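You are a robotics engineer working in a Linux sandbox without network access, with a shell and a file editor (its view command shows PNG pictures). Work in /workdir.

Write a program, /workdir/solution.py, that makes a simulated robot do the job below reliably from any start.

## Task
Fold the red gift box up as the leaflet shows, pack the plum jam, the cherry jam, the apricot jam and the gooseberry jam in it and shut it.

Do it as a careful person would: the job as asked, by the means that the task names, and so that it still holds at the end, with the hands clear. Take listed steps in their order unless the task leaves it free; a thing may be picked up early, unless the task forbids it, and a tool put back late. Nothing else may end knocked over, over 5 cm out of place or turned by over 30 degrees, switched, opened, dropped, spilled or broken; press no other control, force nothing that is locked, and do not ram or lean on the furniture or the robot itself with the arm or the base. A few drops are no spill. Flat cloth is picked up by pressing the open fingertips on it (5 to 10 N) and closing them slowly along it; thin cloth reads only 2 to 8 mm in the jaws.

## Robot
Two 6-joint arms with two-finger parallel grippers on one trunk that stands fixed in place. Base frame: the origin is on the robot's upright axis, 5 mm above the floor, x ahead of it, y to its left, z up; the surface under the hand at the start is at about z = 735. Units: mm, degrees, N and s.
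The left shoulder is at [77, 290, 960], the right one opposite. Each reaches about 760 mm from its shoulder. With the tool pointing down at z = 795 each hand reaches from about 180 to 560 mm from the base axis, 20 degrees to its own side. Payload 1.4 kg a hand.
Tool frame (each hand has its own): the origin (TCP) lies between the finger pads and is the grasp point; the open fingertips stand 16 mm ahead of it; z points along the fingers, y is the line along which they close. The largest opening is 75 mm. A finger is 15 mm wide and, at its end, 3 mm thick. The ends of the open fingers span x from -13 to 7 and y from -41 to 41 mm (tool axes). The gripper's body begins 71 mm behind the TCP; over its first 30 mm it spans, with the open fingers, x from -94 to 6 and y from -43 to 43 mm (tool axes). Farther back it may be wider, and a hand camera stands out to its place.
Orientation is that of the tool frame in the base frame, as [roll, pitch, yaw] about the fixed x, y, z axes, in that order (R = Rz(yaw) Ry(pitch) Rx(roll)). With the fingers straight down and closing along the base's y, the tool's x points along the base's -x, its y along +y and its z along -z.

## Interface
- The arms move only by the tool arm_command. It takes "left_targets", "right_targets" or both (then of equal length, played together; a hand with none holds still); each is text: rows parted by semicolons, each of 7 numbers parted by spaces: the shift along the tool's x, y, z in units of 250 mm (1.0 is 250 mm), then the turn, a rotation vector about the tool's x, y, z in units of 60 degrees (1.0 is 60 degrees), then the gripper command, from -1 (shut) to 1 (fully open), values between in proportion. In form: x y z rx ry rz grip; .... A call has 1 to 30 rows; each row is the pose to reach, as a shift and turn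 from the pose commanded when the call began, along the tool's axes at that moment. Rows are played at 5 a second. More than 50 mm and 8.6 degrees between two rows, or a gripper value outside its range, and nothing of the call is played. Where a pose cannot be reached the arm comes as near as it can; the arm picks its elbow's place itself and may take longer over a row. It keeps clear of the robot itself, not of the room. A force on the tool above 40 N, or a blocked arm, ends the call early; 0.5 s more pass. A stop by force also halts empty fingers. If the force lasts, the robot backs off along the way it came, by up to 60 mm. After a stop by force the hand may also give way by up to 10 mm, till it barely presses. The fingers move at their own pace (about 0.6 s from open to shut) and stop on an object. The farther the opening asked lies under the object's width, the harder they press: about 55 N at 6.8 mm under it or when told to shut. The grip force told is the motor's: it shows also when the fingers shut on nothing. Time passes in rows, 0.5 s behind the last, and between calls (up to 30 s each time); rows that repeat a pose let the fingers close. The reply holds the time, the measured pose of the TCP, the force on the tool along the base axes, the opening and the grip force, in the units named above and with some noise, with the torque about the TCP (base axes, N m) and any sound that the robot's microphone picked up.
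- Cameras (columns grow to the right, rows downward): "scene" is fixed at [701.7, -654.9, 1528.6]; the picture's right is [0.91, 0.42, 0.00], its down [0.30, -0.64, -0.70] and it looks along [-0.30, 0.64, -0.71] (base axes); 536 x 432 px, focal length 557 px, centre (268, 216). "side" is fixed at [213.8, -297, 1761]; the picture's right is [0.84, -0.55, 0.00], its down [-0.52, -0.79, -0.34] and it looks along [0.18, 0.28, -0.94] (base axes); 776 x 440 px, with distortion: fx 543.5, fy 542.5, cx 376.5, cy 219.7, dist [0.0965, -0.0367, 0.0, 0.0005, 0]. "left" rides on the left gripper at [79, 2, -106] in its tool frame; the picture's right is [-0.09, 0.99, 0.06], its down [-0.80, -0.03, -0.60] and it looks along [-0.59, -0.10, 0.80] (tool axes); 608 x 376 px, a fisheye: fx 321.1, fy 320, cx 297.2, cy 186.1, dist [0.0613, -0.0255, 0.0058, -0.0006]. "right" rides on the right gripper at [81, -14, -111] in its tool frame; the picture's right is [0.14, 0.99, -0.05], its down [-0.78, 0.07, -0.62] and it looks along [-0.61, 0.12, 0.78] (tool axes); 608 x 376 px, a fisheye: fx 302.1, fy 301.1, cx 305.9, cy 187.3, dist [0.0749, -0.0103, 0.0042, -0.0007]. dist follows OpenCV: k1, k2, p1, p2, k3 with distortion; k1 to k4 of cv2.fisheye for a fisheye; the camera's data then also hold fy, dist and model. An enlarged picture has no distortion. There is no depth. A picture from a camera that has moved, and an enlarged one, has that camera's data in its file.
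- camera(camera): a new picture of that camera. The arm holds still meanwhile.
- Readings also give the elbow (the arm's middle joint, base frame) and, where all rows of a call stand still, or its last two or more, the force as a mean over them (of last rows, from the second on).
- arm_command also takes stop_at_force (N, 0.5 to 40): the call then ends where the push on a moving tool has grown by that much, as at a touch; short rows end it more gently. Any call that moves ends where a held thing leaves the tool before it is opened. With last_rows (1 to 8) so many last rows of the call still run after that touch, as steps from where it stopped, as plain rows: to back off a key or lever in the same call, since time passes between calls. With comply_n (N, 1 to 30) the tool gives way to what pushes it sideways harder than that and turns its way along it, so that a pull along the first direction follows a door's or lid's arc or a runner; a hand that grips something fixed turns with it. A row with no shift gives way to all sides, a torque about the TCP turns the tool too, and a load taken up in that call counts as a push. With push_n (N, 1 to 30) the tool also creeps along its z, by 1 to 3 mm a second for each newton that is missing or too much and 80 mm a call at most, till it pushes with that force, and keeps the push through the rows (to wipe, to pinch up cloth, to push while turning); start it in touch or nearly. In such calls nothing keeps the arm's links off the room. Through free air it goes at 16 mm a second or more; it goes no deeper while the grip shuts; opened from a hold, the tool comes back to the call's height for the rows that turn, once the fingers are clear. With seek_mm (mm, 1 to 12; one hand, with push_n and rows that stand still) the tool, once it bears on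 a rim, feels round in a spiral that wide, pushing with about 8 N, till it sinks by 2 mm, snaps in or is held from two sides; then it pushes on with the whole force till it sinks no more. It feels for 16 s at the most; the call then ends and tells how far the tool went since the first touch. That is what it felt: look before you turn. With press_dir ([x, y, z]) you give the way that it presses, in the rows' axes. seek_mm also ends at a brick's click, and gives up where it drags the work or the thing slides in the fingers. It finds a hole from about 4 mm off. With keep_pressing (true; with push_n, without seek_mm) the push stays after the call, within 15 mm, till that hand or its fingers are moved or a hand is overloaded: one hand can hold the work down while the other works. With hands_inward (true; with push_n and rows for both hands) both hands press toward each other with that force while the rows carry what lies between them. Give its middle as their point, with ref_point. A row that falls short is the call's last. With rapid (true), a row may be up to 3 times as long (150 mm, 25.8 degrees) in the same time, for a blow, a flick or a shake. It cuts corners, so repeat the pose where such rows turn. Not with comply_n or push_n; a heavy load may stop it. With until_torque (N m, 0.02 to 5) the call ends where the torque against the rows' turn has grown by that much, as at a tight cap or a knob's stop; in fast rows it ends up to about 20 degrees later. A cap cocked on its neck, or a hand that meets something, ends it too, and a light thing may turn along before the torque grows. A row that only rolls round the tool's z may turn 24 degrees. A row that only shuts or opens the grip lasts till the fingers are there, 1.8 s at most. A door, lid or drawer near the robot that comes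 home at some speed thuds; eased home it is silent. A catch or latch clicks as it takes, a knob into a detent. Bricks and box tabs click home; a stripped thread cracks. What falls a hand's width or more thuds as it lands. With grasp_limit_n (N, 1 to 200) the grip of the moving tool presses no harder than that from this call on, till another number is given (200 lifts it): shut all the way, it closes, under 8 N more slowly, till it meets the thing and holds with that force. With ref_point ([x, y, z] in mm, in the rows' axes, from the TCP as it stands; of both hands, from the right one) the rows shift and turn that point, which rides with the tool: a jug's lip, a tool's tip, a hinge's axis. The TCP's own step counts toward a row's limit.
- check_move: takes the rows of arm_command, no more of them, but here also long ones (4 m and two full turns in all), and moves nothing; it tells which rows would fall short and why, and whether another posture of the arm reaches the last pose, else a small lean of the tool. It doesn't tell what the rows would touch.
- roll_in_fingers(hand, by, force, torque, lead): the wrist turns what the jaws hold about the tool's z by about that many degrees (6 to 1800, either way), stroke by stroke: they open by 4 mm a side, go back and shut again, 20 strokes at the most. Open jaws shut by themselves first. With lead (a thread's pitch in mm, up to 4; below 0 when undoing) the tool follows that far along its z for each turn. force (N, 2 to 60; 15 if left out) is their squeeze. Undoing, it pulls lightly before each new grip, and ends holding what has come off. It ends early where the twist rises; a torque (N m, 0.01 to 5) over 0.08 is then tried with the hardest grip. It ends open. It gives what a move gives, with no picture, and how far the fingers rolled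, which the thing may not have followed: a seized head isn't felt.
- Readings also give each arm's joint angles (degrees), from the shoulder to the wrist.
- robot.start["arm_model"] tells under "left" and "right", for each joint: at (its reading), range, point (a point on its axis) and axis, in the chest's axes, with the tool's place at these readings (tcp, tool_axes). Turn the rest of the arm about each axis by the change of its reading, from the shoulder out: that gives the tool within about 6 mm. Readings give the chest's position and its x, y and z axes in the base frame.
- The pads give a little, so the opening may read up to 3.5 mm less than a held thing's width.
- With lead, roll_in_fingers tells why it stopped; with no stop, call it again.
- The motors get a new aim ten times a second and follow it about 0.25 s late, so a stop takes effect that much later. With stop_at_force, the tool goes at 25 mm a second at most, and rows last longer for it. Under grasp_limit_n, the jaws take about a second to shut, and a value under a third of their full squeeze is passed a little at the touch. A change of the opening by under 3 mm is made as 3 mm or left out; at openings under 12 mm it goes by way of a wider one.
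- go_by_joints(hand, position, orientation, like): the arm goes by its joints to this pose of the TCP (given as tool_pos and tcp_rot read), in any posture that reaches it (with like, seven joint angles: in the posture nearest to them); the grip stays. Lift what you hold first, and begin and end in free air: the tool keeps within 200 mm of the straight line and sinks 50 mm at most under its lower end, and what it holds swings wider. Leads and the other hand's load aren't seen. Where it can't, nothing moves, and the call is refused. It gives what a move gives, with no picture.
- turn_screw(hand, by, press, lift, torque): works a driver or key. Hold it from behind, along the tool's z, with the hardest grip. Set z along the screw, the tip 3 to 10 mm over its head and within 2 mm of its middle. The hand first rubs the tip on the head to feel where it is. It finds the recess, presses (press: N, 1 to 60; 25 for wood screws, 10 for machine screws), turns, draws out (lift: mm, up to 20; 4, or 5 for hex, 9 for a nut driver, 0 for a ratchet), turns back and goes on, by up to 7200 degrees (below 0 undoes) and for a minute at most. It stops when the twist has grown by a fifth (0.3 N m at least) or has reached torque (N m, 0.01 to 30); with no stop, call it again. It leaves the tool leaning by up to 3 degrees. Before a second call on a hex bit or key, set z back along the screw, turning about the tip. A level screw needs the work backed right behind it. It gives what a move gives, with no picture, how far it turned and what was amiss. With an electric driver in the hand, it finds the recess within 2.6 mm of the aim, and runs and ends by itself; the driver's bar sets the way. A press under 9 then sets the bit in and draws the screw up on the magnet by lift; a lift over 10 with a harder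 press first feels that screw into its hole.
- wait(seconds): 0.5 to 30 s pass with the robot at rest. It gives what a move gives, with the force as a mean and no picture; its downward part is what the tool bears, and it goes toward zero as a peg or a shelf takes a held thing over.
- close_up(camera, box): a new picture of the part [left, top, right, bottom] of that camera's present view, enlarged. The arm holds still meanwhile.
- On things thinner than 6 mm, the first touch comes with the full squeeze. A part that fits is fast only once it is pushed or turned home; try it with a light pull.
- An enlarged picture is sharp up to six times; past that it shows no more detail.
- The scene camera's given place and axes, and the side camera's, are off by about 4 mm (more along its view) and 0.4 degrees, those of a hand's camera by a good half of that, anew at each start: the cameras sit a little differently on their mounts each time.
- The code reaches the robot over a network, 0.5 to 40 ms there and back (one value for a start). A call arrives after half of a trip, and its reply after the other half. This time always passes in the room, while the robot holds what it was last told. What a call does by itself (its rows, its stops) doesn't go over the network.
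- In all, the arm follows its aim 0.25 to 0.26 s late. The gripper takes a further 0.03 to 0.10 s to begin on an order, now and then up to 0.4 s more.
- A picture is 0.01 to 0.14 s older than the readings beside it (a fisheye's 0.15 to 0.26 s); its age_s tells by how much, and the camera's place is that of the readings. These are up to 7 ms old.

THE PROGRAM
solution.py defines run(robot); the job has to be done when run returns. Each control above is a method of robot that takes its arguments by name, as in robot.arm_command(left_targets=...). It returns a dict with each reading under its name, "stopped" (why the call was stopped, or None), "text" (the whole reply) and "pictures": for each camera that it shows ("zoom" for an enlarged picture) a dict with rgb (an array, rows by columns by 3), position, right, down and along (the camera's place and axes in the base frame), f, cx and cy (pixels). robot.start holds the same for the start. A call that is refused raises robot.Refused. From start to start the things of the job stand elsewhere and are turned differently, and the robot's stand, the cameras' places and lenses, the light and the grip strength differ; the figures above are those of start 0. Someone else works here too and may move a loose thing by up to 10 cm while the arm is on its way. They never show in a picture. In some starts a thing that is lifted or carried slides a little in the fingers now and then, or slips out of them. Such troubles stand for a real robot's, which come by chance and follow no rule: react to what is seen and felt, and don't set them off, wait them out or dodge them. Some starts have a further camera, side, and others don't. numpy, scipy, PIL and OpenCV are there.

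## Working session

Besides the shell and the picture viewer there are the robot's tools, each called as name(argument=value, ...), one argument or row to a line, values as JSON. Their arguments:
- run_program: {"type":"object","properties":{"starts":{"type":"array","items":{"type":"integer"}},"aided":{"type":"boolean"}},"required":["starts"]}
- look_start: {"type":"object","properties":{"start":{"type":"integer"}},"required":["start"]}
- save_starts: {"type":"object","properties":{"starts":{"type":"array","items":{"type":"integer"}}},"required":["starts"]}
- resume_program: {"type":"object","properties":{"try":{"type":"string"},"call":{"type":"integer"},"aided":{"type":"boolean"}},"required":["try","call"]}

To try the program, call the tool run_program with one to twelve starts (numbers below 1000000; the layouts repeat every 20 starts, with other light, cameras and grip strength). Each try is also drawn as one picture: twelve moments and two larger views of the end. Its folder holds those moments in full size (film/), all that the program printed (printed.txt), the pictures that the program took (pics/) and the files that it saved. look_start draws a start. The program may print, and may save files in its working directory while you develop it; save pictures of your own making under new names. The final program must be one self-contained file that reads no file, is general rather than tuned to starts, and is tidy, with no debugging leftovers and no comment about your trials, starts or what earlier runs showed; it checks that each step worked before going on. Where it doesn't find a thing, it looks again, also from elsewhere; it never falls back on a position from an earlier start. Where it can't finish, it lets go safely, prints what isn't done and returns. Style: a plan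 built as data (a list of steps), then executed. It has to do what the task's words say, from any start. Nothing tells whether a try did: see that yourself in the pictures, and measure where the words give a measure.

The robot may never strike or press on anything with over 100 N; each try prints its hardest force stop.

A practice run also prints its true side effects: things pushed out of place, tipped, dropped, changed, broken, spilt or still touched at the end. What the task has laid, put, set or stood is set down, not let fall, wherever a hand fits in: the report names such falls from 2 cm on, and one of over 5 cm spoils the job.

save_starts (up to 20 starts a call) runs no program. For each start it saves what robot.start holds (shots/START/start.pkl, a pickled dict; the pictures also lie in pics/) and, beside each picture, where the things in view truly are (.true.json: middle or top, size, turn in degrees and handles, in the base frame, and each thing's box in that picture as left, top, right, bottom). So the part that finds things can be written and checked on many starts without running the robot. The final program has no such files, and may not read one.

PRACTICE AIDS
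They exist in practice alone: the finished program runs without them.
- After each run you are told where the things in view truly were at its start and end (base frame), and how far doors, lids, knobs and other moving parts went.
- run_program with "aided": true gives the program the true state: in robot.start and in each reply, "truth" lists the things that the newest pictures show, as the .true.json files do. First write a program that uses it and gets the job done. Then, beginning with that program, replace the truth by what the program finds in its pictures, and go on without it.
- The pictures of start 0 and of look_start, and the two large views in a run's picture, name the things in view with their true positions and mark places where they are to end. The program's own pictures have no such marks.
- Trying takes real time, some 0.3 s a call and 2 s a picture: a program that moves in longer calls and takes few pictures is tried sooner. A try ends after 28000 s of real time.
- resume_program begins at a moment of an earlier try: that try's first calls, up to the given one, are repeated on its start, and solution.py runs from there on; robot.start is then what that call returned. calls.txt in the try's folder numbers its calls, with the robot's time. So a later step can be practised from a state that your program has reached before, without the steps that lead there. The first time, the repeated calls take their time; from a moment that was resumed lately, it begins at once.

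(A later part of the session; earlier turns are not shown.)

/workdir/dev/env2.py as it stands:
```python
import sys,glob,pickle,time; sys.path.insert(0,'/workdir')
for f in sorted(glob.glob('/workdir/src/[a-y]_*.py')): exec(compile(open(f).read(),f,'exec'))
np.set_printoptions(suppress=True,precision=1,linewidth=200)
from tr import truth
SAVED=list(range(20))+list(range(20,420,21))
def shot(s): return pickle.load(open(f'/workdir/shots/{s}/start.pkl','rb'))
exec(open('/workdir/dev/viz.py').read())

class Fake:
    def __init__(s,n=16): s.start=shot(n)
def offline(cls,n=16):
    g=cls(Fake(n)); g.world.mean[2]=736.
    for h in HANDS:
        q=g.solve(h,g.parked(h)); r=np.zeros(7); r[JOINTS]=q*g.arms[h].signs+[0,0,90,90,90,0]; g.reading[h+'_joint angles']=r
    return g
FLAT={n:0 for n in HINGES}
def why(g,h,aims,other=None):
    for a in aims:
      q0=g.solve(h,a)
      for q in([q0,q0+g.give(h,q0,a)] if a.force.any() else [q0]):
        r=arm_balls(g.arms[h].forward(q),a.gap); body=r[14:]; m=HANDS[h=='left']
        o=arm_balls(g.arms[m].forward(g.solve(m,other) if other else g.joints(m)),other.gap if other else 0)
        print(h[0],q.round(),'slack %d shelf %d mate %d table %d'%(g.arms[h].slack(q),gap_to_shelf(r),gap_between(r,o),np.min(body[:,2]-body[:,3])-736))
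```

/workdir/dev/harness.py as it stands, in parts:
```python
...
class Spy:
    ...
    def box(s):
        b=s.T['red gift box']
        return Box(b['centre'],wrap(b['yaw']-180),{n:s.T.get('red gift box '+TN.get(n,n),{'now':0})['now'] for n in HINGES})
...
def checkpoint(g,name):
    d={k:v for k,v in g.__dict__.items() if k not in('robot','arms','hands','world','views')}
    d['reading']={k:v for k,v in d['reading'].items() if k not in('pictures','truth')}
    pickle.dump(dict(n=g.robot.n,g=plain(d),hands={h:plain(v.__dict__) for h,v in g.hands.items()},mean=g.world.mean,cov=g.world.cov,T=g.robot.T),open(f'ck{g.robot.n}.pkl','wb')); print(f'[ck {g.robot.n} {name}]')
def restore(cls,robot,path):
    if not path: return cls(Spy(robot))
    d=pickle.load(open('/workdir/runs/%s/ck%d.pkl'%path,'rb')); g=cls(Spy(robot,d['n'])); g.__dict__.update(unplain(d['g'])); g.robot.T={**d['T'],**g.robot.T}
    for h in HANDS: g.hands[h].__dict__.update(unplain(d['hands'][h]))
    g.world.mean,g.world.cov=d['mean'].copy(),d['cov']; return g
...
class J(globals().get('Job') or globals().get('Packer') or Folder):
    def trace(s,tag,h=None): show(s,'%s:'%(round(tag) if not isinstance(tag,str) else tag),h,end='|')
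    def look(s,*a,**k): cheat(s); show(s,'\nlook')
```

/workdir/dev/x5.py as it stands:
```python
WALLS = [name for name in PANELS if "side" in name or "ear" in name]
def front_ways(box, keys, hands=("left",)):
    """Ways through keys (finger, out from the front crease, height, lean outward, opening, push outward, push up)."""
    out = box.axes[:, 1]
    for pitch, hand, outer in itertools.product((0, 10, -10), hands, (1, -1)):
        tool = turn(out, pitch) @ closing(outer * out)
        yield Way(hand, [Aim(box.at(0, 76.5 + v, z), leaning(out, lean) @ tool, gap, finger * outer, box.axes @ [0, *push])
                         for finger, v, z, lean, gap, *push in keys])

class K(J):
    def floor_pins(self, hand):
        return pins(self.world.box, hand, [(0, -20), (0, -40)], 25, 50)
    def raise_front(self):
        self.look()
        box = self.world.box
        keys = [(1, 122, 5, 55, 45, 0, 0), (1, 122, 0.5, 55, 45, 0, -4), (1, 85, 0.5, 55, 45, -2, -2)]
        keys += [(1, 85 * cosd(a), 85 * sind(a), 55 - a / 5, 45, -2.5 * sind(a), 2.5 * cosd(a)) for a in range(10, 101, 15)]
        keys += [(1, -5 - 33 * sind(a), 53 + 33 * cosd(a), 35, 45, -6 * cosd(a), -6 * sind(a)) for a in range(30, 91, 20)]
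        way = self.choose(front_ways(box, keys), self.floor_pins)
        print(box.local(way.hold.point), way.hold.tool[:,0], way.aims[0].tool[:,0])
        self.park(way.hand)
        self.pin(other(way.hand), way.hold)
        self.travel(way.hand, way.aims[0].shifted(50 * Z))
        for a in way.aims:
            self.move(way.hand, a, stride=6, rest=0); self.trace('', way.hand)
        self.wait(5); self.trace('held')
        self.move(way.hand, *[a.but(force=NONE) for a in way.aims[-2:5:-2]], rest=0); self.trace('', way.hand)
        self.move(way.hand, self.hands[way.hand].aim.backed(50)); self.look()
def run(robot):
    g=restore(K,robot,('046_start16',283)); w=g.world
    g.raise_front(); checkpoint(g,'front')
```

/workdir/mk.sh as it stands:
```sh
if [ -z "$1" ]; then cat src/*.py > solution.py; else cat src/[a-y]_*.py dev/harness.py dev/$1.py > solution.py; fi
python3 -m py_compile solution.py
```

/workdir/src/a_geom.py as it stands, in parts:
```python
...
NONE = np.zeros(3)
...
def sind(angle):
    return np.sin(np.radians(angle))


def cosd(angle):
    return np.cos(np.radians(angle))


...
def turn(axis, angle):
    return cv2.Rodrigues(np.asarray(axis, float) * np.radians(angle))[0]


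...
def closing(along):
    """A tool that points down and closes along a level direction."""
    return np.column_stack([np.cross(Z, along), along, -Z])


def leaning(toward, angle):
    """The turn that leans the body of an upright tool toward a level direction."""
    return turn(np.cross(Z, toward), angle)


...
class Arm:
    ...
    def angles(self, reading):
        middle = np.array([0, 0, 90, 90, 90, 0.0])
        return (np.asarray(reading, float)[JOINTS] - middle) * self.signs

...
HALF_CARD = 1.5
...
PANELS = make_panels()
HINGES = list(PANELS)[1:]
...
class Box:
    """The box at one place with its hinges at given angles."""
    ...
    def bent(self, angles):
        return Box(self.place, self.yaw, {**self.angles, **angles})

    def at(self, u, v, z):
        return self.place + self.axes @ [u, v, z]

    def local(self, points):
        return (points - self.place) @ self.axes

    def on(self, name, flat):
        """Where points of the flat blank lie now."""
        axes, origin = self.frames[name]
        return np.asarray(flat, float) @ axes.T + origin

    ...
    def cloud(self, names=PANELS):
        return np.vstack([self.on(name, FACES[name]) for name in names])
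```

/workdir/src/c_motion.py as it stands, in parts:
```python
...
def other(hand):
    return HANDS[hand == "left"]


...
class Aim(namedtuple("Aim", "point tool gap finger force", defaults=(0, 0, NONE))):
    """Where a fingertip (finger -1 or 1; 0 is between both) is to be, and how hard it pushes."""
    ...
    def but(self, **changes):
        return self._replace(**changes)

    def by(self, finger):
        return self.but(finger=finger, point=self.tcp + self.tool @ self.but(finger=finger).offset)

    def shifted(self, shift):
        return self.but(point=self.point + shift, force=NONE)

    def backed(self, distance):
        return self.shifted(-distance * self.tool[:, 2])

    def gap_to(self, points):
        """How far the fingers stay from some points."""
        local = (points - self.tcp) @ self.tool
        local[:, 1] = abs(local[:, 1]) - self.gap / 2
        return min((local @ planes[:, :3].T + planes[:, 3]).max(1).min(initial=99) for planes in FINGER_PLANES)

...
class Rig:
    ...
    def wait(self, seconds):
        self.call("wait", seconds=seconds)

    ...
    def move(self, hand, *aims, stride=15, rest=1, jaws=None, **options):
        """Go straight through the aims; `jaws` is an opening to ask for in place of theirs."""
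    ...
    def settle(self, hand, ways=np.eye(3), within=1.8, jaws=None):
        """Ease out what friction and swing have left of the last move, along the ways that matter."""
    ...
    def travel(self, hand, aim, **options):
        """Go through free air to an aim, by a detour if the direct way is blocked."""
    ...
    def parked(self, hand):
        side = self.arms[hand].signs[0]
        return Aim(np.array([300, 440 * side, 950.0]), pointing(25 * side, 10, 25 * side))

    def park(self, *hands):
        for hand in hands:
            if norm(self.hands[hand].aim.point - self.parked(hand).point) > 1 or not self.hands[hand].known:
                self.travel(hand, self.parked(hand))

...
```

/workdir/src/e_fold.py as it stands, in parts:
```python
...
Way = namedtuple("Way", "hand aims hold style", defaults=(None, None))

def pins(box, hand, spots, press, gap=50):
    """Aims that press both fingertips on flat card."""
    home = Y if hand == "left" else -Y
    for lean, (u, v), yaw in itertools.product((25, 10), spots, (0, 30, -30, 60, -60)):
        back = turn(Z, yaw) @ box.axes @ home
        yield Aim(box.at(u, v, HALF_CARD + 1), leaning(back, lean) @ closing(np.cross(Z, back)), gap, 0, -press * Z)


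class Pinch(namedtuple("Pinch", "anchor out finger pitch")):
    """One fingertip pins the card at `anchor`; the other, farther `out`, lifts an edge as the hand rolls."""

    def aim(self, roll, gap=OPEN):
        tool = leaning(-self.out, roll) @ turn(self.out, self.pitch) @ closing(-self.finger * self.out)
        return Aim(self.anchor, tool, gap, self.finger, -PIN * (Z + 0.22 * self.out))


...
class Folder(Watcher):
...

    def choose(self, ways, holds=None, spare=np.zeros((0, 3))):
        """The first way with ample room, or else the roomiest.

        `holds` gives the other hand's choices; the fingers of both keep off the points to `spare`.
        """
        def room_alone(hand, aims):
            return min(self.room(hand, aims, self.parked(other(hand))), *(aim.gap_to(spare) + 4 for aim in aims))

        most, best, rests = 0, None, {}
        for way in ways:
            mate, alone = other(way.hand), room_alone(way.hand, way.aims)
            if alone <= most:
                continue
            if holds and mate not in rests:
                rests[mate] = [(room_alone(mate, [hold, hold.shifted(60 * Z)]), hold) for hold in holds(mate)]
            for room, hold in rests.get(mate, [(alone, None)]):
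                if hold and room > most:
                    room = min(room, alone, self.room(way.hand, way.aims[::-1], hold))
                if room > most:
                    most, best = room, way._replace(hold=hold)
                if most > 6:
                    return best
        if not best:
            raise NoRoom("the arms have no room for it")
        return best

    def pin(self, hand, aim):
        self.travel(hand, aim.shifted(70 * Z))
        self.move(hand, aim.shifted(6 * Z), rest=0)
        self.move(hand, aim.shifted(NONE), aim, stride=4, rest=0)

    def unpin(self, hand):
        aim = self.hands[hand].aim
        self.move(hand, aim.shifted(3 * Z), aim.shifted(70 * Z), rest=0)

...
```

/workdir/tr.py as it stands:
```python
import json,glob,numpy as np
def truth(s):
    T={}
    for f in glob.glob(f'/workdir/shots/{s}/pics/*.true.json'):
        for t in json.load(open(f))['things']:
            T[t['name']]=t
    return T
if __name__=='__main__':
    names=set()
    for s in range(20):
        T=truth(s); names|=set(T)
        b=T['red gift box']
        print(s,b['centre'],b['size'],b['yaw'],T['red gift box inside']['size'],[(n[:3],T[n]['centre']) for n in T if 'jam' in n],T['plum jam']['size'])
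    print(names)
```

View /workdir/m.png

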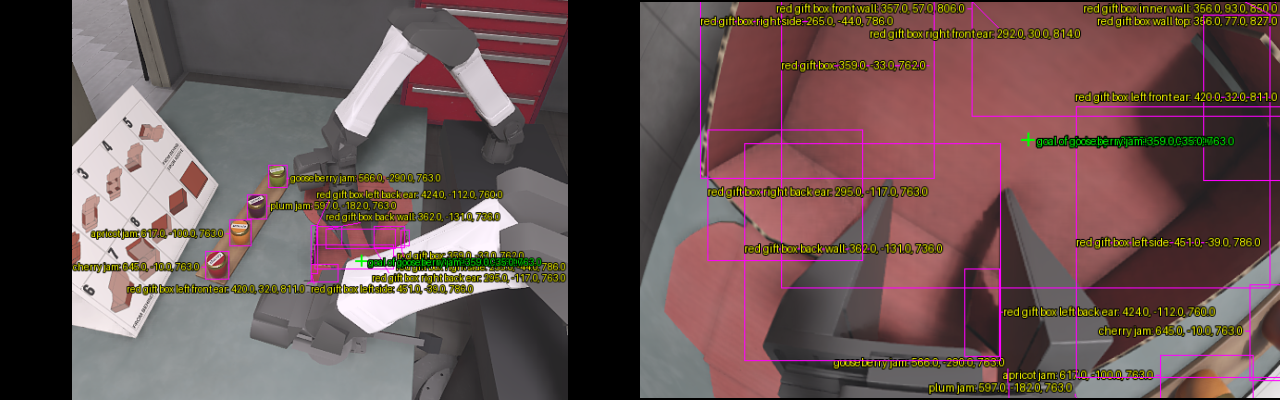

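```bash
cd /workdir && python3 - <<'EOF'
s=open('src/e_fold.py').read()
old=s[s.index("def pins("):s.index("class Pinch")]
new='''def pins(box, hand, spots, press, gap=0):
    """Aims that press the fingertips on flat card; a shut hand may lean over its side."""
    home = Y if hand == "left" else -Y
    spins = (0,) if gap else (90, -90, 45, -45, 0)
    for (u, v), lean, yaw, spin in itertools.product(spots, (25, 10), (0, 30, -30, 60, -60), spins):
        back = turn(Z, yaw) @ box.axes @ home
        tool = leaning(back, lean) @ turn(Z, spin) @ closing(np.cross(Z, back))
        yield Aim(box.at(u, v, HALF_CARD + 1), tool, gap, 0, -press * Z)


'''
s=s.replace(old,new)
old=s[s.index("    def choose(self"):s.index("            for room, hold in rests.get")]
new='''    def choose(self, ways, holds=None, spare=()):
        """The first way with ample room, or else the roomiest.

        The fingers keep off the panels to `spare`; `holds` gives the other hand's choices.
        """
        def room_alone(hand, aims, panels):
            card = self.world.box.standing(panels)
            room = min(aim.gap_to(card) + 3 for aim in aims)
            return room if room <= 0 else min(room, self.room(hand, aims, self.parked(other(hand))))

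        most, best, rests = 0, None, {}
        for way in ways:
            mate, alone = other(way.hand), room_alone(way.hand, way.aims, spare)
            if alone <= most:
                continue
            if holds and mate not in rests:
                rests[mate] = [(room_alone(mate, [hold, hold.shifted(60 * Z)], PANELS), hold) for hold in holds(mate)]
'''
s=s.replace(old,new)
open('src/e_fold.py','w').write(s)
s=open('src/a_geom.py').read()
s=s.rstrip()+'''

    def standing(self, names=PANELS):
        points = self.cloud(["floor", *names])
        return points[points[:, 2] > self.place[2] + 5]

'''
open('src/a_geom.py','w').write(s)
s=open('dev/x5.py').read()
s=s.replace("[(0, -20), (0, -40)], 25, 50","[(0, 0), (0, -15), (0, -30)], 25")
open('dev/x5.py','w').write(s)
EOF
sh mk.sh x5
```

```text
(no output)
```

resume_program(
  try="046_start16",
  call=283,
  aided=true,
)

```text
start 16: the program ran to its end; ended at 514 s after 22 calls; force stops 0; side effects: jam box is still touched; picture: runs/048_start16/film.png
truly, at the start (base frame, mm): red gift box middle [386.0, -31.0, 736.0], turned 179.0 degrees; plum jam middle [597.0, -182.0, 763.0], turned 37.0 degrees; red gift box inside top [386.0, -33.0, 738.0], turned 179.0 degrees; cherry jam middle [645.0, -10.0, 763.0], turned -122.0 degrees; apricot jam middle [617.0, -100.0, 763.0], turned 0.0 degrees; gooseberry jam middle [566.0, -290.0, 763.0], turned -155.0 degrees; red gift box right front ear middle [272.0, 74.0, 736.0], turned to -0.0 degrees (shut 90.0, open 0.0); red gift box lid middle [381.0, -230.0, 736.0], turned to 0.0 degrees (shut 90.0, open 0.0); red gift box right side middle [269.0, -28.0, 736.0], turned to 0.0 degrees (shut 90.0, open 0.0); red gift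 box back wall middle [384.0, -133.0, 736.0], turned to -0.0 degrees (shut 90.0, open 0.0); red gift box left lid wing middle [488.0, -236.0, 736.0], turned to 0.0 degrees (shut 90.0, open 0.0); red gift box lid flap middle [379.0, -323.0, 736.0], turned to 0.0 degrees (shut 90.0, open 0.0); red gift box right lid wing middle [275.0, -231.0, 736.0], turned to 0.0 degrees (shut 90.0, open 0.0); red gift box front wall middle [389.0, 71.0, 736.0], turned to -0.0 degrees (shut 90.0, open 0.0); red gift box wall top middle [390.0, 100.0, 736.0], turned to -0.0 degrees (shut 90.0, open 0.0); red gift box left back ear middle [501.0, -136.0, 736.0], turned to 0.0 degrees (shut 90.0, open 0.0)
truly, at the end (base frame, mm): red gift box middle [352.0, -23.0, 736.0], turned 179.0 degrees; plum jam middle [597.0, -182.0, 763.0], turned 37.0 degrees; red gift box inside top [352.0, -25.0, 738.0], turned 179.0 degrees; cherry jam middle [645.0, -10.0, 763.0], turned -122.0 degrees; apricot jam middle [617.0, -100.0, 763.0], turned 0.0 degrees; gooseberry jam middle [566.0, -290.0, 763.0], turned -155.0 degrees; red gift box inner wall middle [354.0, 81.0, 808.0], turned to 20.7 degrees (shut 90.0, open 0.0); red gift box back wall middle [349.0, -125.0, 736.0], turned to 0.0 degrees (shut 90.0, open 0.0); red gift box right back ear middle [284.0, -99.0, 765.0], turned to 82.2 degrees (shut 90.0, open 0.0); red gift box right side middle [258.0, -21.0, 762.0], turned to 84.2 degrees (shut 90.0, open 0.0); red gift box left back ear middle [416.0, -104.0, 765.0], turned to 78.2 degrees (shut 90.0, open 0.0); red gift box wall top middle [354.0, 86.0, 780.0], turned to 30.1 degrees (shut 90.0, open 0.0); red gift box left side middle [446.0, -25.0, 762.0], turned to 84.2 degrees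 (shut 90.0, open 0.0); red gift box front wall middle [354.0, 69.0, 757.0], turned to 51.6 degrees (shut 90.0, open 0.0); red gift box right front ear middle [288.0, 55.0, 765.0], turned to 82.8 degrees (shut 90.0, open 0.0); red gift box left front ear middle [418.0, 52.0, 765.0], turned to 82.8 degrees (shut 90.0, open 0.0)
truly, parts that move: red gift box right front ear turns from 90 (shut) to 0 (open) degrees: -0 at the start, -0 to 99.5 on the way, 82.8 at the end; red gift box lid turns from 90 (shut) to 0 (open) degrees: 0 at the start, 0 to 0 on the way, -0 at the end; red gift box right side turns from 90 (shut) to 0 (open) degrees: 0 at the start, 0 to 87.9 on the way, 84.2 at the end; red gift box back wall turns from 90 (shut) to 0 (open) degrees: -0 at the start, -0 to -0 on the way, 0 at the end; red gift box left lid wing turns from 90 (shut) to 0 (open) degrees: 0 at the start, 0 to 0.1 on the way, 0.1 at the end; red gift box lid flap turns from 90 (shut) to 0 (open) degrees: 0 at the start, 0 to 0 on the way, 0 at the end; red gift box right lid wing turns from 90 (shut) to 0 (open) degrees: 0 at the start, 0 to 0.1 on the way, 0.1 at the end; red gift box front wall turns from 90 (shut) to 0 (open) degrees: -0 at the start, -0 to 91.4 on the way, 51.6 at the end

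look box=352,-23,-1 inner=11 LS=86 LFE=82 LBE=78 RS=88 RFE=80 RBE=82
[  0.  -15.    2.5] [-0.3  0.9  0.3] [-1.  0. -0.]
:  l(-2,201,4 g45)|:  l(0,202,0 g45)|: front=1 inner=12 l(7,172,1 g45)|: front=8 top=3 inner=16 l(0,162,17 g45)|: front=18 top=6 inner=18 l(0,155,36 g45)|: front=33 RS=86 l(0,142,55 g45)|: front=48 LS=85 LFE=83 RS=84 RFE=82 l(-1,126,70 g45)|: front=64 LS=84 LFE=85 RS=83 RFE=85 l(-1,106,80 g45)|: front=79 LS=83 LFE=88 RFE=88 l(-1,82,87 g45)|: front=90 top=8 inner=21 LFE=91 RFE=91 l(-1,62,86 g45)|: front=91 top=14 inner=28 LFE=98 RFE=98 l(-2,53,81 g45)|: top=28 inner=31 LFE=100 RFE=100 l(-2,46,74 g45)|: top=46 l(-2,42,64 g45)|: top=54 inner=38 LFE=97 RFE=97 l(-2,41,54 g45)|held: top=56 inner=41 LS=84 RS=84|: front=52 top=30 inner=21 LFE=83 RFE=83 l(2,130,67 g45)|
look 
[ck 305 front]
```

```bash
cd /workdir && python3 - <<'EOF'
s=open('dev/x5.py').read()
s=s[:s.index("def run(")]+'''
    def roll_front(self):
        self.look()
        box = self.world.box
        keys = []
        for share, off in ((0, 14), (0.5, 1.5)):
            shape = box.bent({name: box.angles[name] + share * (goal - box.angles[name])
                              for name, goal in (("front", 92), ("top", 50), ("inner", 40))})
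            _, v, z = box.local(shape.on("inner", [0, 164, -off]))
            keys.append((-1, v - 76.5, z, 35, 50, -6 * share, 0))
        keys += [(1, 1, 28, 35, 47, -2, -7), (1, 0, 20, 25, 38, -3, -7), (1, 0, 19, 12, 23, -3, -5), (1, 0, 19, 0, 10, -2, -2)]
        way = self.choose(front_ways(box, keys), self.floor_pins)
        self.travel(way.hand, way.aims[0].backed(40))
        for a in way.aims:
            self.move(way.hand, a, stride=5, rest=0); self.trace('f%d'%self.reading[way.hand+'_finger_force'], way.hand)
        self.move(way.hand, a, jaws=0, rest=2); self.trace('f%d'%self.reading[way.hand+'_finger_force'], way.hand)
        self.wait(3); self.trace('held')
        free = a.by(0).but(gap=30).shifted(NONE)
        self.move(way.hand, free, free.shifted(70 * Z)); self.look()
        self.park(way.hand); self.unpin(other(way.hand))
def run(robot):
    g=restore(K,robot,('048_start16',305)); w=g.world
    g.roll_front(); checkpoint(g,'roll')
'''
open('dev/x5.py','w').write(s)
EOF
sh mk.sh x5
```

```text
(no output)
```

resume_program(
  try="048_start16",
  call=305,
  aided=true,
)

```text
start 16: the program ran to its end; ended at 542 s after 15 calls; force stops 0; side effects: none; picture: runs/049_start16/film.png
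truly, at the start (base frame, mm): red gift box middle [386.0, -31.0, 736.0], turned 179.0 degrees; plum jam middle [597.0, -182.0, 763.0], turned 37.0 degrees; red gift box inside top [386.0, -33.0, 738.0], turned 179.0 degrees; cherry jam middle [645.0, -10.0, 763.0], turned -122.0 degrees; apricot jam middle [617.0, -100.0, 763.0], turned 0.0 degrees; gooseberry jam middle [566.0, -290.0, 763.0], turned -155.0 degrees; red gift box right front ear middle [272.0, 74.0, 736.0], turned to -0.0 degrees (shut 90.0, open 0.0); red gift box lid middle [381.0, -230.0, 736.0], turned to 0.0 degrees (shut 90.0, open 0.0); red gift box right side middle [269.0, -28.0, 736.0], turned to 0.0 degrees (shut 90.0, open 0.0); red gift box back wall middle [384.0, -133.0, 736.0], turned to -0.0 degrees (shut 90.0, open 0.0); red gift box left lid wing middle [488.0, -236.0, 736.0], turned to 0.0 degrees (shut 90.0, open 0.0); red gift box lid flap middle [379.0, -323.0, 736.0], turned to 0.0 degrees (shut 90.0, open 0.0); red gift box right lid wing middle [275.0, -231.0, 736.0], turned to 0.0 degrees (shut 90.0, open 0.0); red gift box front wall middle [389.0, 71.0, 736.0], turned to -0.0 degrees (shut 90.0, open 0.0); red gift box wall top middle [390.0, 100.0, 736.0], turned to -0.0 degrees (shut 90.0, open 0.0); red gift box left back ear middle [501.0, -136.0, 736.0], turned to 0.0 degrees (shut 90.0, open 0.0)
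truly, at the end (base frame, mm): red gift box middle [352.0, -24.0, 736.0], turned 179.0 degrees; plum jam middle [597.0, -182.0, 763.0], turned 37.0 degrees; red gift box inside top [352.0, -25.0, 738.0], turned 179.0 degrees; cherry jam middle [645.0, -10.0, 763.0], turned -122.0 degrees; apricot jam middle [617.0, -100.0, 763.0], turned 0.0 degrees; gooseberry jam middle [566.0, -290.0, 763.0], turned -155.0 degrees; red gift box right back ear middle [286.0, -99.0, 763.0], turned to 82.1 degrees (shut 90.0, open 0.0); red gift box left back ear middle [415.0, -104.0, 763.0], turned to 78.2 degrees (shut 90.0, open 0.0); red gift box inner wall middle [353.0, 62.0, 794.0], turned to 67.9 degrees (shut 90.0, open 0.0); red gift box right side middle [259.0, -21.0, 762.0], turned to 87.9 degrees (shut 90.0, open 0.0); red gift box left side middle [444.0, -26.0, 762.0], turned to 87.1 degrees (shut 90.0, open 0.0); red gift box back wall middle [349.0, -126.0, 736.0], turned to 0.0 degrees (shut 90.0, open 0.0); red gift box right front ear middle [290.0, 53.0, 763.0], turned to 85.7 degrees (shut 90.0, open 0.0); red gift box left front ear middle [417.0, 51.0, 763.0], turned to 85.1 degrees (shut 90.0, open 0.0); red gift box front wall middle [354.0, 69.0, 757.0], turned to 52.0 degrees (shut 90.0, open 0.0); red gift box wall top middle [354.0, 85.0, 780.0], turned to 34.4 degrees (shut 90.0, open 0.0)
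truly, parts that move: red gift box right front ear turns from 90 (shut) to 0 (open) degrees: -0 at the start, -0 to 99.5 on the way, 85.7 at the end; red gift box lid turns from 90 (shut) to 0 (open) degrees: 0 at the start, 0 to 0 on the way, -0 at the end; red gift box right side turns from 90 (shut) to 0 (open) degrees: 0 at the start, 0 to 88 on the way, 87.9 at the end; red gift box back wall turns from 90 (shut) to 0 (open) degrees: -0 at the start, -0 to -0 on the way, 0 at the end; red gift box left lid wing turns from 90 (shut) to 0 (open) degrees: 0 at the start, 0 to 0.1 on the way, 0.1 at the end; red gift box lid flap turns from 90 (shut) to 0 (open) degrees: 0 at the start, 0 to 0 on the way, 0 at the end; red gift box right lid wing turns from 90 (shut) to 0 (open) degrees: 0 at the start, 0 to 0.1 on the way, 0.1 at the end; red gift box front wall turns from 90 (shut) to 0 (open) degrees: -0 at the start, -0 to 91.4 on the way, 52 at the end

look box=352,-23,-1 front=52 top=30 inner=21 LS=84 LFE=83 LBE=78 RS=84 RFE=83 RBE=82
f0:  l(1,120,80 g50)|f0: front=81 top=33 LS=83 LFE=88 RS=83 RFE=88 l(-1,63,79 g50)|f0: front=91 top=55 inner=38 LS=84 LFE=97 RS=84 RFE=97 l(-1,81,26 g47)|f3: top=54 inner=63 LS=85 LFE=94 RS=85 RFE=94 l(-1,79,26 g36)|f3: front=90 top=56 inner=94 LS=87 LFE=92 RS=87 RFE=92 l(0,80,27 g23)|f5: top=61 inner=116 LS=88 LFE=90 RS=88 RFE=90 l(0,78,26 g10)|f53: top=62 inner=118 l(0,78,26 g8)|held: |
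look front=52 top=34 inner=68 LS=87 LFE=85 RFE=86
[ck 320 roll]
```

```bash
cd /workdir && python3 - <<'EOF'
s=open('dev/x5.py').read()
s=s.replace("""        self.wait(3); self.trace('held')
        free =""","""        checkpoint(self,'squeezed')
        for f in (10, 18, 24, 29):
            self.move(way.hand, a.but(force=-f * Z), jaws=0, rest=2, grasp_limit_n=20); self.trace('f%d F%d'%(self.reading[way.hand+'_finger_force'],self.reading[way.hand+'_wrist_force'][2]), way.hand)
        self.move(way.hand, a, jaws=0, rest=2, grasp_limit_n=20)
        mate = other(way.hand); self.unpin(mate)
        ways = [Way(mate, [h.shifted(52 * Z).but(force=h.force), h.shifted(80 * Z)]) for h in pins(box, mate, [(u, 71) for u in (-50, 50, -70, 70)], 30)]
        best = max(ways, key=lambda w: self.room(mate, w.aims)); p = best.aims[0]; print(self.room(mate, best.aims), box.local(p.point), p.tool[:,0], p.tool[:,2])
        self.move(mate, self.hands[mate].aim.shifted(20*Z), best.aims[1], p.shifted(6 * Z)); self.settle(mate)
        for f in (5, 12, 20, 28):
            self.move(mate, p.but(force=-f * Z), rest=2); self.trace('F%d'%self.reading[mate+'_wrist_force'][2], mate)
        return
        free =""")
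open('dev/x5.py','w').write(s)
EOF
sh mk.sh x5
```

```text
(no output)
```

resume_program(
  try="048_start16",
  call=305,
  aided=true,
)

```text
start 16: the program crashed; ended at 543 s after 18 calls; force stops 0; side effects: jam box front is still touched; jam box inner is still touched; picture: runs/050_start16/film.png
truly, at the start (base frame, mm): red gift box middle [386.0, -31.0, 736.0], turned 179.0 degrees; plum jam middle [597.0, -182.0, 763.0], turned 37.0 degrees; red gift box inside top [386.0, -33.0, 738.0], turned 179.0 degrees; cherry jam middle [645.0, -10.0, 763.0], turned -122.0 degrees; apricot jam middle [617.0, -100.0, 763.0], turned 0.0 degrees; gooseberry jam middle [566.0, -290.0, 763.0], turned -155.0 degrees; red gift box right front ear middle [272.0, 74.0, 736.0], turned to -0.0 degrees (shut 90.0, open 0.0); red gift box lid middle [381.0, -230.0, 736.0], turned to 0.0 degrees (shut 90.0, open 0.0); red gift box right side middle [269.0, -28.0, 736.0], turned to 0.0 degrees (shut 90.0, open 0.0); red gift box back wall middle [384.0, -133.0, 736.0], turned to -0.0 degrees (shut 90.0, open 0.0); red gift box left lid wing middle [488.0, -236.0, 736.0], turned to 0.0 degrees (shut 90.0, open 0.0); red gift box lid flap middle [379.0, -323.0, 736.0], turned to 0.0 degrees (shut 90.0, open 0.0); red gift box right lid wing middle [275.0, -231.0, 736.0], turned to 0.0 degrees (shut 90.0, open 0.0); red gift box front wall middle [389.0, 71.0, 736.0], turned to -0.0 degrees (shut 90.0, open 0.0); red gift box wall top middle [390.0, 100.0, 736.0], turned to -0.0 degrees (shut 90.0, open 0.0); red gift box left back ear middle [501.0, -136.0, 736.0], turned to 0.0 degrees (shut 90.0, open 0.0)
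truly, at the end (base frame, mm): red gift box middle [352.0, -23.0, 736.0], turned 179.0 degrees; plum jam middle [597.0, -182.0, 763.0], turned 37.0 degrees; red gift box inside top [352.0, -25.0, 738.0], turned 179.0 degrees; cherry jam middle [645.0, -10.0, 763.0], turned -122.0 degrees; apricot jam middle [617.0, -100.0, 763.0], turned 0.0 degrees; gooseberry jam middle [566.0, -290.0, 763.0], turned -155.0 degrees; red gift box inner wall middle [353.0, 47.0, 765.0], turned to 118.6 degrees (shut 90.0, open 0.0); red gift box wall top middle [353.0, 50.0, 789.0], turned to 60.9 degrees (shut 90.0, open 0.0); red gift box front wall middle [353.0, 53.0, 762.0], turned to 90.5 degrees (shut 90.0, open 0.0); red gift box left front ear middle [416.0, 48.0, 763.0], turned to 90.0 degrees (shut 90.0, open 0.0); red gift box right front ear middle [290.0, 51.0, 763.0], turned to 90.0 degrees (shut 90.0, open 0.0); red gift box right side middle [259.0, -21.0, 762.0], turned to 88.0 degrees (shut 90.0, open 0.0); red gift box left side middle [444.0, -25.0, 762.0], turned to 88.0 degrees (shut 90.0, open 0.0); red gift box right back ear middle [286.0, -99.0, 763.0], turned to 82.1 degrees (shut 90.0, open 0.0); red gift box left back ear middle [414.0, -104.0, 763.0], turned to 78.2 degrees (shut 90.0, open 0.0); red gift box back wall middle [349.0, -126.0, 736.0], turned to 0.0 degrees (shut 90.0, open 0.0)
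truly, parts that move: red gift box right front ear turns from 90 (shut) to 0 (open) degrees: -0 at the start, -0 to 97.1 on the way, 90 at the end; red gift box lid turns from 90 (shut) to 0 (open) degrees: 0 at the start, 0 to 0 on the way, 0 at the end; red gift box right side turns from 90 (shut) to 0 (open) degrees: 0 at the start, 0 to 88 on the way, 88 at the end; red gift box back wall turns from 90 (shut) to 0 (open) degrees: -0 at the start, -0 to -0 on the way, 0 at the end; red gift box left lid wing turns from 90 (shut) to 0 (open) degrees: 0 at the start, 0 to 0 on the way, 0 at the end; red gift box lid flap turns from 90 (shut) to 0 (open) degrees: 0 at the start, 0 to 0 on the way, 0 at the end; red gift box right lid wing turns from 90 (shut) to 0 (open) degrees: 0 at the start, 0 to 0 on the way, 0 at the end; red gift box front wall turns from 90 (shut) to 0 (open) degrees: -0 at the start, -0 to 91.1 on the way, 90.5 at the end

look box=352,-23,-1 front=52 top=30 inner=21 LS=84 LFE=83 LBE=78 RS=84 RFE=83 RBE=82
f0:  l(0,120,79 g50)|f0: front=81 top=33 LS=83 LFE=88 RS=83 RFE=88 l(0,64,79 g50)|f0: front=91 top=55 inner=38 LS=84 LFE=97 RS=84 RFE=97 l(0,81,25 g47)|f3: top=51 inner=62 LFE=95 RFE=95 l(-1,79,26 g38)|f3: front=90 top=53 inner=98 LS=86 LFE=91 RS=86 RFE=91 l(1,80,27 g22)|f7: top=60 inner=115 LS=88 LFE=90 RS=88 RFE=90 l(0,78,27 g11)|f49: top=61 inner=119 l(0,78,27 g8)|[ck 316 squeezed]
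f20 F13:  l(0,79,26 g9)|f19 F19:  l(0,80,25 g9)|f20 F25:  l(-1,79,25 g9)|f22 F30:  l(-1,80,21 g9)|-18.02539020171232 [-50.   71.   54.5] [-0.7  0.7  0.3] [ 0.   0.4 -0.9]
ached as far as the arm can: row 8 (row 8: the arm would meet the other arm; short by 16.0 mm and 5.0 degrees)
Traceback (most recent call last):
  File "solution.py", line 1218, in run
    g.roll_front(); checkpoint(g,'roll')
    ~~~~~~~~~~~~^^
  File "solution.py", line 1209, in roll_front
    self.move(mate, self.hands[mate].aim.shifted(20*Z), best.aims[1], p.shifted(6 * Z)); self.settle(mate)
    ~~~~~~~~~^^^^^^^^^^^^^^^^^^^^^^^^^^^^^^^^^^^^^^^^^^^^^^^^^^^^^^^^^^^^^^^^^^^^^^^^^^
  File "solution.py", line 789, in move
    self.play(hand, rows + rows[-1:] * rest, **options)
    ~~~~~~~~~^^^^^^^^^^^^^^^^^^^^^^^^^^^^^^^^^^^^^^^^^^
  File "solution.py", line 771, in play
    raise Trouble(f"the {hand} arm stopped: {stop}")
<run_path>.Trouble: the right arm stopped: out of reach
```

```bash
cd /workdir && python3 - <<'EOF'
s=open('dev/x5.py').read()
old=s[s.index("        for f in (10, 18, 24, 29):"):s.index("        mate = other(way.hand); self.unpin")]
s=s.replace(old,"        self.move(way.hand, a, jaws=0, rest=2, grasp_limit_n=15)\n")
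s=s.replace("keys += [(1, 1, 28, 35, 47, -2, -7), (1, 0, 20, 25, 38, -3, -7), (1, 0, 19, 12, 23, -3, -5), (1, 0, 19, 0, 10, -2, -2)]",
"""keys += [(-1, -22, 58, 35, 50, -3, -7), (-1, -9, 53, 35, 50, 3, -15), (-1, -9, 52, 35, 50, 0, -26), (-1, -9, 52, 35, 50, 0, -26), (-1, -35, 51, 35, 47, -4, -7),
                 (1, 1, 20, 25, 38, 0, -9), (1, 1, 19, 12, 23, 0, -9), (1, 1, 19, 0, 10, -1, -8)]""")
old=s[s.index("        ways = [Way(mate"):s.index("        best = max")]
s=s.replace(old,"""        ways = []
        for u, lean, yaw, spin in itertools.product((-40, -60), (30, 45, 55), (0, 30, -30), (90, -90, 45, -45, 135, -135, 180)):
            back = turn(Z, yaw) @ -Y
            h = Aim(box.at(u, 71, 55), leaning(back, lean) @ turn(Z, spin) @ closing(np.cross(Z, back)), 0, 0, -28 * Z)
            ways.append(Way(mate, [h, h.shifted(25 * Z)]))
""")
open('dev/x5.py','w').write(s)
EOF
sh mk.sh x5
```

```text
(no output)
```

resume_program(
  try="048_start16",
  call=305,
  aided=true,
)

```text
start 16: the program ran to its end; ended at 552 s after 26 calls; force stops 0; side effects: jam box is still touched; jam box front is still touched; jam box inner is still touched; picture: runs/051_start16/film.png
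truly, at the start (base frame, mm): red gift box middle [386.0, -31.0, 736.0], turned 179.0 degrees; plum jam middle [597.0, -182.0, 763.0], turned 37.0 degrees; red gift box inside top [386.0, -33.0, 738.0], turned 179.0 degrees; cherry jam middle [645.0, -10.0, 763.0], turned -122.0 degrees; apricot jam middle [617.0, -100.0, 763.0], turned 0.0 degrees; gooseberry jam middle [566.0, -290.0, 763.0], turned -155.0 degrees; red gift box right front ear middle [272.0, 74.0, 736.0], turned to -0.0 degrees (shut 90.0, open 0.0); red gift box lid middle [381.0, -230.0, 736.0], turned to 0.0 degrees (shut 90.0, open 0.0); red gift box right side middle [269.0, -28.0, 736.0], turned to 0.0 degrees (shut 90.0, open 0.0); red gift box back wall middle [384.0, -133.0, 736.0], turned to -0.0 degrees (shut 90.0, open 0.0); red gift box left lid wing middle [488.0, -236.0, 736.0], turned to 0.0 degrees (shut 90.0, open 0.0); red gift box lid flap middle [379.0, -323.0, 736.0], turned to 0.0 degrees (shut 90.0, open 0.0); red gift box right lid wing middle [275.0, -231.0, 736.0], turned to 0.0 degrees (shut 90.0, open 0.0); red gift box front wall middle [389.0, 71.0, 736.0], turned to -0.0 degrees (shut 90.0, open 0.0); red gift box wall top middle [390.0, 100.0, 736.0], turned to -0.0 degrees (shut 90.0, open 0.0); red gift box left back ear middle [501.0, -136.0, 736.0], turned to 0.0 degrees (shut 90.0, open 0.0)
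truly, at the end (base frame, mm): red gift box middle [352.0, -23.0, 736.0], turned 179.0 degrees; plum jam middle [597.0, -182.0, 763.0], turned 37.0 degrees; red gift box inside top [352.0, -25.0, 738.0], turned 179.0 degrees; cherry jam middle [645.0, -10.0, 763.0], turned -122.0 degrees; apricot jam middle [617.0, -100.0, 763.0], turned 0.0 degrees; gooseberry jam middle [566.0, -290.0, 763.0], turned -155.0 degrees; red gift box front wall middle [353.0, 53.0, 762.0], turned to 90.5 degrees (shut 90.0, open 0.0); red gift box inner wall middle [353.0, 47.0, 766.0], turned to 119.2 degrees (shut 90.0, open 0.0); red gift box wall top middle [353.0, 50.0, 789.0], turned to 60.3 degrees (shut 90.0, open 0.0); red gift box right front ear middle [291.0, 52.0, 762.0], turned to 90.0 degrees (shut 90.0, open 0.0); red gift box right side middle [260.0, -21.0, 762.0], turned to 89.1 degrees (shut 90.0, open 0.0); red gift box left front ear middle [416.0, 49.0, 762.0], turned to 90.0 degrees (shut 90.0, open 0.0); red gift box right back ear middle [286.0, -99.0, 762.0], turned to 82.1 degrees (shut 90.0, open 0.0); red gift box left side middle [443.0, -25.0, 762.0], turned to 89.1 degrees (shut 90.0, open 0.0); red gift box back wall middle [349.0, -125.0, 737.0], turned to 0.7 degrees (shut 90.0, open 0.0); red gift box left back ear middle [414.0, -103.0, 762.0], turned to 78.1 degrees (shut 90.0, open 0.0)
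truly, parts that move: red gift box right front ear turns from 90 (shut) to 0 (open) degrees: -0 at the start, -0 to 90 on the way, 90 at the end; red gift box lid turns from 90 (shut) to 0 (open) degrees: 0 at the start, 0 to 0 on the way, 0 at the end; red gift box right side turns from 90 (shut) to 0 (open) degrees: 0 at the start, 0 to 89.1 on the way, 89.1 at the end; red gift box back wall turns from 90 (shut) to 0 (open) degrees: -0 at the start, -0.1 to 0.7 on the way, 0.7 at the end; red gift box left lid wing turns from 90 (shut) to 0 (open) degrees: 0 at the start, 0 to 0 on the way, 0 at the end; red gift box lid flap turns from 90 (shut) to 0 (open) degrees: 0 at the start, 0 to 0 on the way, 0 at the end; red gift box right lid wing turns from 90 (shut) to 0 (open) degrees: 0 at the start, 0 to 0 on the way, 0 at the end; red gift box front wall turns from 90 (shut) to 0 (open) degrees: -0 at the start, -0 to 90.5 on the way, 90.5 at the end

look box=352,-23,-1 front=52 top=30 inner=21 LS=84 LFE=83 LBE=78 RS=84 RFE=83 RBE=82
f0:  l(0,119,79 g50)|f0: front=81 top=33 LS=83 LFE=88 RS=83 RFE=88 l(0,63,79 g50)|f1: top=59 inner=37 l(0,52,57 g50)|f7: top=55 inner=47 l(0,59,52 g51)|f8: front=88 top=53 inner=98 LS=88 LFE=89 RS=88 RFE=89 l(-1,65,29 g52)|f7: top=54 inner=97 l(-1,65,29 g52)|f0: front=84 top=48 inner=82 l(-1,45,34 g49)|f0: front=86 top=50 inner=96 LS=89 RS=89 l(-1,87,8 g38)|f2: front=89 top=54 inner=109 LFE=90 RFE=90 l(-1,81,9 g21)|f4: front=90 top=60 inner=119 l(0,80,10 g9)|f58: inner=120 l(-1,80,9 g8)|[ck 320 squeezed]
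-1.1344258585222207 [-40.  71.  55.] [-0.7  0.4  0.6] [ 0.   0.8 -0.6]
F6: inner=119 r(-41,72,51 g0)|F8: back=1 r(-51,54,14 g0)|F14:  r(-52,51,6 g0)|F22:  r(-57,48,-1 g0)|[ck 331 roll]
```

```bash
cd /workdir && cat > dev/an25.py <<'EOF'
exec(open('/workdir/dev/env2.py').read())
g=offline(Folder)
ang={**FLAT,**{n:88 for n in HINGES if 'side' in n or 'ear' in n},'front':90,'top':60,'inner':120}
for pose in [(352,-23,0),(380,40,0),(380,-80,0),(360,0,-20),(360,0,15)]:
  box=Box([*pose[:2],736],pose[2],ang); out=box.axes[:,1]; res=[]
  card=box.standing([n for n in PANELS if 'side' in n or 'back ear' in n])
  for cu,outer,pitch in itertools.product((45,-45),(1,-1),(0,15,-15)):
    c=Aim(box.at(cu,73,22),turn(out,pitch)@closing(outer*out),9)
    rc=g.room('left',[c,c.but(tool=leaning(out,35)@c.tool,gap=47)],g.parked('right'))
    if rc<0: continue
    for u,yaw in itertools.product((-cu*.6,-cu*1.3),(0,20,-20,40,-40)):
        back=turn(Z,yaw)@-out
        p=Aim(box.at(u,70,54)-18*back,leaning(back,46)@closing(np.cross(Z,back)),0,0,-25*Z)
        res.append((round(min(rc,g.room('right',[p,p.shifted(25*Z)],c))),round(p.gap_to(card)),round(c.gap_to(card)),cu,outer,pitch,u,yaw))
  print(pose,sorted(res)[::-1][:5])
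EOF
python3 dev/an25.py
```

```text
(352, -23, 0) [(5, 25, 2, 45, 1, 15, -58.5, 20), (-2, 25, 16, 45, 1, 0, -58.5, 20), (-8, 25, 2, 45, 1, 15, -58.5, 40), (-10, 29, 2, 45, 1, 15, -27.0, 20), (-11, 25, 16, 45, 1, 0, -58.5, 40)]
(380, 40, 0) [(-4, -7, 33, -45, 1, -15, 58.5, 20), (-6, 25, 2, 45, 1, 15, -58.5, 40), (-7, 25, 16, 45, 1, 0, -58.5, 20), (-7, 25, 2, 45, 1, 15, -58.5, 20), (-10, 29, 2, 45, 1, 15, -27.0, 20)]
(380, -80, 0) [(-1, 25, 16, 45, 1, 0, -58.5, 20), (-7, -7, 33, -45, 1, -15, 58.5, 20), (-8, -6, 33, -45, 1, -15, 58.5, 40), (-12, 29, 16, 45, 1, 0, -27.0, 20), (-12, 25, 16, 45, 1, 0, -58.5, 40)]
(360, 0, -20) [(-11, -6, 33, -45, 1, -15, 58.5, 40), (-16, 25, 16, 45, 1, 0, -58.5, 40), (-20, 25, 28, 45, 1, -15, -58.5, 40), (-23, -7, 33, -45, 1, -15, 58.5, 20), (-26, 14, 16, 45, 1, 0, -27.0, 40)]
(360, 0, 15) [(7, 25, 2, 45, 1, 15, -58.5, 20), (-1, 25, 16, 45, 1, 0, -58.5, 20), (-5, 25, 2, 45, 1, 15, -58.5, 40), (-9, 20, 16, 45, 1, 0, -27.0, 0), (-9, 20, 2, 45, 1, 15, -27.0, 0)]
```

```bash
cd /workdir && python3 - <<'EOF'
s=open('dev/x5.py').read()
open('dev/old_clamp.py','w').write(s)
s=s[:s.index("    def raise_front")]+'''    def raise_front(self):
        self.look()
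        box = self.world.box
        keys = [(1, 122, 5, 55, 45, 0, 0), (1, 122, 0.5, 55, 45, 0, -4), (1, 76, 0.5, 55, 45, -5, -2)]
        keys += [(1, 76 * cosd(a), 76 * sind(a), 55, 45, -2.5 * sind(a), 2.5 * cosd(a)) for a in range(10, 101, 15)]
        keys += [(1, -3 - 24 * sind(a), 53 + 24 * cosd(a), 50 + a / 5, 45 - a / 2, -3 - 7 * cosd(a), -9 * sind(a)) for a in range(30, 91, 20)]
        keys += [(1, -27, 53, 68, 0, -6, -25)]
        way = self.choose(front_ways(box, keys), self.floor_pins)
        print(box.local(way.hold.point), way.hold.tool[:,0], way.aims[0].tool[:,0])
        self.park(way.hand)
        self.pin(other(way.hand), way.hold)
        self.travel(way.hand, way.aims[0].shifted(50 * Z))
        self.move(way.hand, *way.aims[:8], stride=8, rest=0)
        for a in way.aims[8:]:
            self.move(way.hand, a, stride=6, rest=0); self.trace('', way.hand)
        checkpoint(self,'ridge')
    def roll_front(self):
        self.look()
        box = self.world.box; out = box.axes[:, 1]
        ways = []
        for lean, u, spin in itertools.product((25, 35), (-30, 30), (0, 45, -45, 90, -90)):
            tool = leaning(-out, lean) @ turn(Z, spin) @ closing(np.cross(out, Z))
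            keys = [(-15, 0)] + [(a, 5) for a in range(0, 81, 20)] + [(85, 10), (85, 16)]
            ways.append(Way("right", [Aim(box.at(u, 70 - 38 * cosd(a), 52 - 38 * sind(a)), tool, 0, 0, f * (sind(a) * out - cosd(a) * Z)) for a, f in keys]))
        way = self.choose(ways, lambda hand: [self.hands[hand].aim], [n for n in WALLS if 'front' not in n])
        print(box.local(way.aims[0].point), way.aims[0].tool[:,0])
        self.unpin(way.hand); self.trace('unpinned', 'left')
        for a in way.aims:
            self.move(way.hand, a, stride=6, rest=0); self.trace('', way.hand)
        self.wait(2); self.trace('held','left'); print(self.reading['text'][-300:])
        self.move(way.hand, a.shifted(-30 * out), a.shifted(-60 * out + 70 * Z)); self.trace('off')
        self.unpin('left'); self.look()
def run(robot):
    g=restore(K,robot,('046_start16',283)); w=g.world
    g.raise_front(); g.roll_front(); checkpoint(g,'roll')
'''
open('dev/x5.py','w').write(s)
EOF
sh mk.sh x5
```

```text
(no output)
```

resume_program(
  try="046_start16",
  call=283,
  aided=true,
)

```text
start 16: the program crashed; ended at 501 s after 13 calls; force stops 0; side effects: jam box is still touched; jam box inner is still touched; jam box roll is still touched; picture: runs/052_start16/film.png
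truly, at the start (base frame, mm): red gift box middle [386.0, -31.0, 736.0], turned 179.0 degrees; plum jam middle [597.0, -182.0, 763.0], turned 37.0 degrees; red gift box inside top [386.0, -33.0, 738.0], turned 179.0 degrees; cherry jam middle [645.0, -10.0, 763.0], turned -122.0 degrees; apricot jam middle [617.0, -100.0, 763.0], turned 0.0 degrees; gooseberry jam middle [566.0, -290.0, 763.0], turned -155.0 degrees; red gift box right front ear middle [272.0, 74.0, 736.0], turned to -0.0 degrees (shut 90.0, open 0.0); red gift box lid middle [381.0, -230.0, 736.0], turned to 0.0 degrees (shut 90.0, open 0.0); red gift box right side middle [269.0, -28.0, 736.0], turned to 0.0 degrees (shut 90.0, open 0.0); red gift box back wall middle [384.0, -133.0, 736.0], turned to -0.0 degrees (shut 90.0, open 0.0); red gift box left lid wing middle [488.0, -236.0, 736.0], turned to 0.0 degrees (shut 90.0, open 0.0); red gift box lid flap middle [379.0, -323.0, 736.0], turned to 0.0 degrees (shut 90.0, open 0.0); red gift box right lid wing middle [275.0, -231.0, 736.0], turned to 0.0 degrees (shut 90.0, open 0.0); red gift box front wall middle [389.0, 71.0, 736.0], turned to -0.0 degrees (shut 90.0, open 0.0); red gift box wall top middle [390.0, 100.0, 736.0], turned to -0.0 degrees (shut 90.0, open 0.0); red gift box left back ear middle [501.0, -136.0, 736.0], turned to 0.0 degrees (shut 90.0, open 0.0)
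truly, at the end (base frame, mm): red gift box middle [352.0, -23.0, 736.0], turned 179.0 degrees; plum jam middle [597.0, -182.0, 763.0], turned 37.0 degrees; red gift box inside top [352.0, -25.0, 738.0], turned 179.0 degrees; cherry jam middle [645.0, -10.0, 763.0], turned -122.0 degrees; apricot jam middle [617.0, -100.0, 763.0], turned 0.0 degrees; gooseberry jam middle [566.0, -290.0, 763.0], turned -155.0 degrees; red gift box inner wall middle [353.0, 26.0, 784.0], turned to 21.6 degrees (shut 90.0, open 0.0); red gift box wall top middle [353.0, 54.0, 788.0], turned to 83.8 degrees (shut 90.0, open 0.0); red gift box front wall middle [353.0, 55.0, 762.0], turned to 85.7 degrees (shut 90.0, open 0.0); red gift box right front ear middle [290.0, 52.0, 763.0], turned to 89.2 degrees (shut 90.0, open 0.0); red gift box right side middle [259.0, -21.0, 762.0], turned to 88.1 degrees (shut 90.0, open 0.0); red gift box right back ear middle [286.0, -99.0, 763.0], turned to 82.2 degrees (shut 90.0, open 0.0); red gift box left side middle [444.0, -25.0, 762.0], turned to 88.1 degrees (shut 90.0, open 0.0); red gift box back wall middle [349.0, -125.0, 736.0], turned to 0.0 degrees (shut 90.0, open 0.0); red gift box left back ear middle [414.0, -104.0, 763.0], turned to 78.2 degrees (shut 90.0, open 0.0); red gift box lid middle [347.0, -222.0, 736.0], turned to -0.0 degrees (shut 90.0, open 0.0)
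truly, parts that move: red gift box right front ear turns from 90 (shut) to 0 (open) degrees: -0 at the start, -0 to 102.9 on the way, 89.2 at the end; red gift box lid turns from 90 (shut) to 0 (open) degrees: 0 at the start, 0 to 0 on the way, -0 at the end; red gift box right side turns from 90 (shut) to 0 (open) degrees: 0 at the start, 0 to 88.1 on the way, 88.1 at the end; red gift box back wall turns from 90 (shut) to 0 (open) degrees: -0 at the start, -0 to -0 on the way, 0 at the end; red gift box left lid wing turns from 90 (shut) to 0 (open) degrees: 0 at the start, 0 to 0.1 on the way, 0.1 at the end; red gift box lid flap turns from 90 (shut) to 0 (open) degrees: 0 at the start, 0 to 0 on the way, 0 at the end; red gift box right lid wing turns from 90 (shut) to 0 (open) degrees: 0 at the start, 0 to 0.1 on the way, 0.1 at the end; red gift box front wall turns from 90 (shut) to 0 (open) degrees: -0 at the start, -0 to 91.7 on the way, 85.7 at the end

look box=352,-23,-1 inner=11 LS=86 LFE=82 LBE=78 RS=88 RFE=80 RBE=82
[0.  0.  2.5] [-0.3  0.9  0.3] [-1.  0. -0.]
: front=81 top=6 inner=18 LS=83 LFE=88 RS=83 RFE=88 l(-3,83,76 g45)|: front=91 top=8 inner=21 LFE=91 RFE=91 l(-2,67,76 g45)|: top=14 inner=27 LFE=101 RFE=100 l(-2,59,78 g30)|: front=92 top=27 inner=31 LFE=103 RFE=103 l(-2,50,72 g20)|: front=88 top=56 inner=34 LFE=93 RFE=93 l(0,47,58 g10)|: front=87 top=68 inner=36 LS=86 LFE=91 RS=86 RFE=91 l(-1,48,49 g0)|: front=86 top=84 inner=22 LS=88 LFE=89 RS=88 RFE=89 l(-1,48,46 g0)|[ck 296 ridge]

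look 
Traceback (most recent call last):
  File "solution.py", line 1204, in run
    g.raise_front(); g.roll_front(); checkpoint(g,'roll')
                     ~~~~~~~~~~~~^^
  File "solution.py", line 1194, in roll_front
    way = self.choose(ways, lambda hand: [self.hands[hand].aim], [n for n in WALLS if 'front' not in n])
  File "solution.py", line 1016, in choose
    raise NoRoom("the arms have no room for it")
<run_path>.NoRoom: the arms have no room for it
```

```bash
cd /workdir && python3 - <<'EOF'
s=open('src/e_fold.py').read()
s=s.replace("""                rests[mate] = [(room_alone(mate, [hold, hold.shifted(60 * Z)], PANELS), hold) for hold in holds(mate)]""",
"""                rests[mate] = [(np.inf if hold is self.hands[mate].aim else
                                room_alone(mate, [hold, hold.shifted(60 * Z)], PANELS), hold) for hold in holds(mate)]""")
open('src/e_fold.py','w').write(s)
s=open('dev/x5.py').read()
s=s.replace("""('046_start16',283)); w=g.world
    g.raise_front(); g.roll""","""('052_start16',296)); w=g.world
    a=g.hands['left'].aim; g.move('left',a.but(force=w.box.axes@[0,-10,-27])); g.roll""")
open('dev/x5.py','w').write(s)
EOF
sh mk.sh x5
```

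```text
(no output)
```

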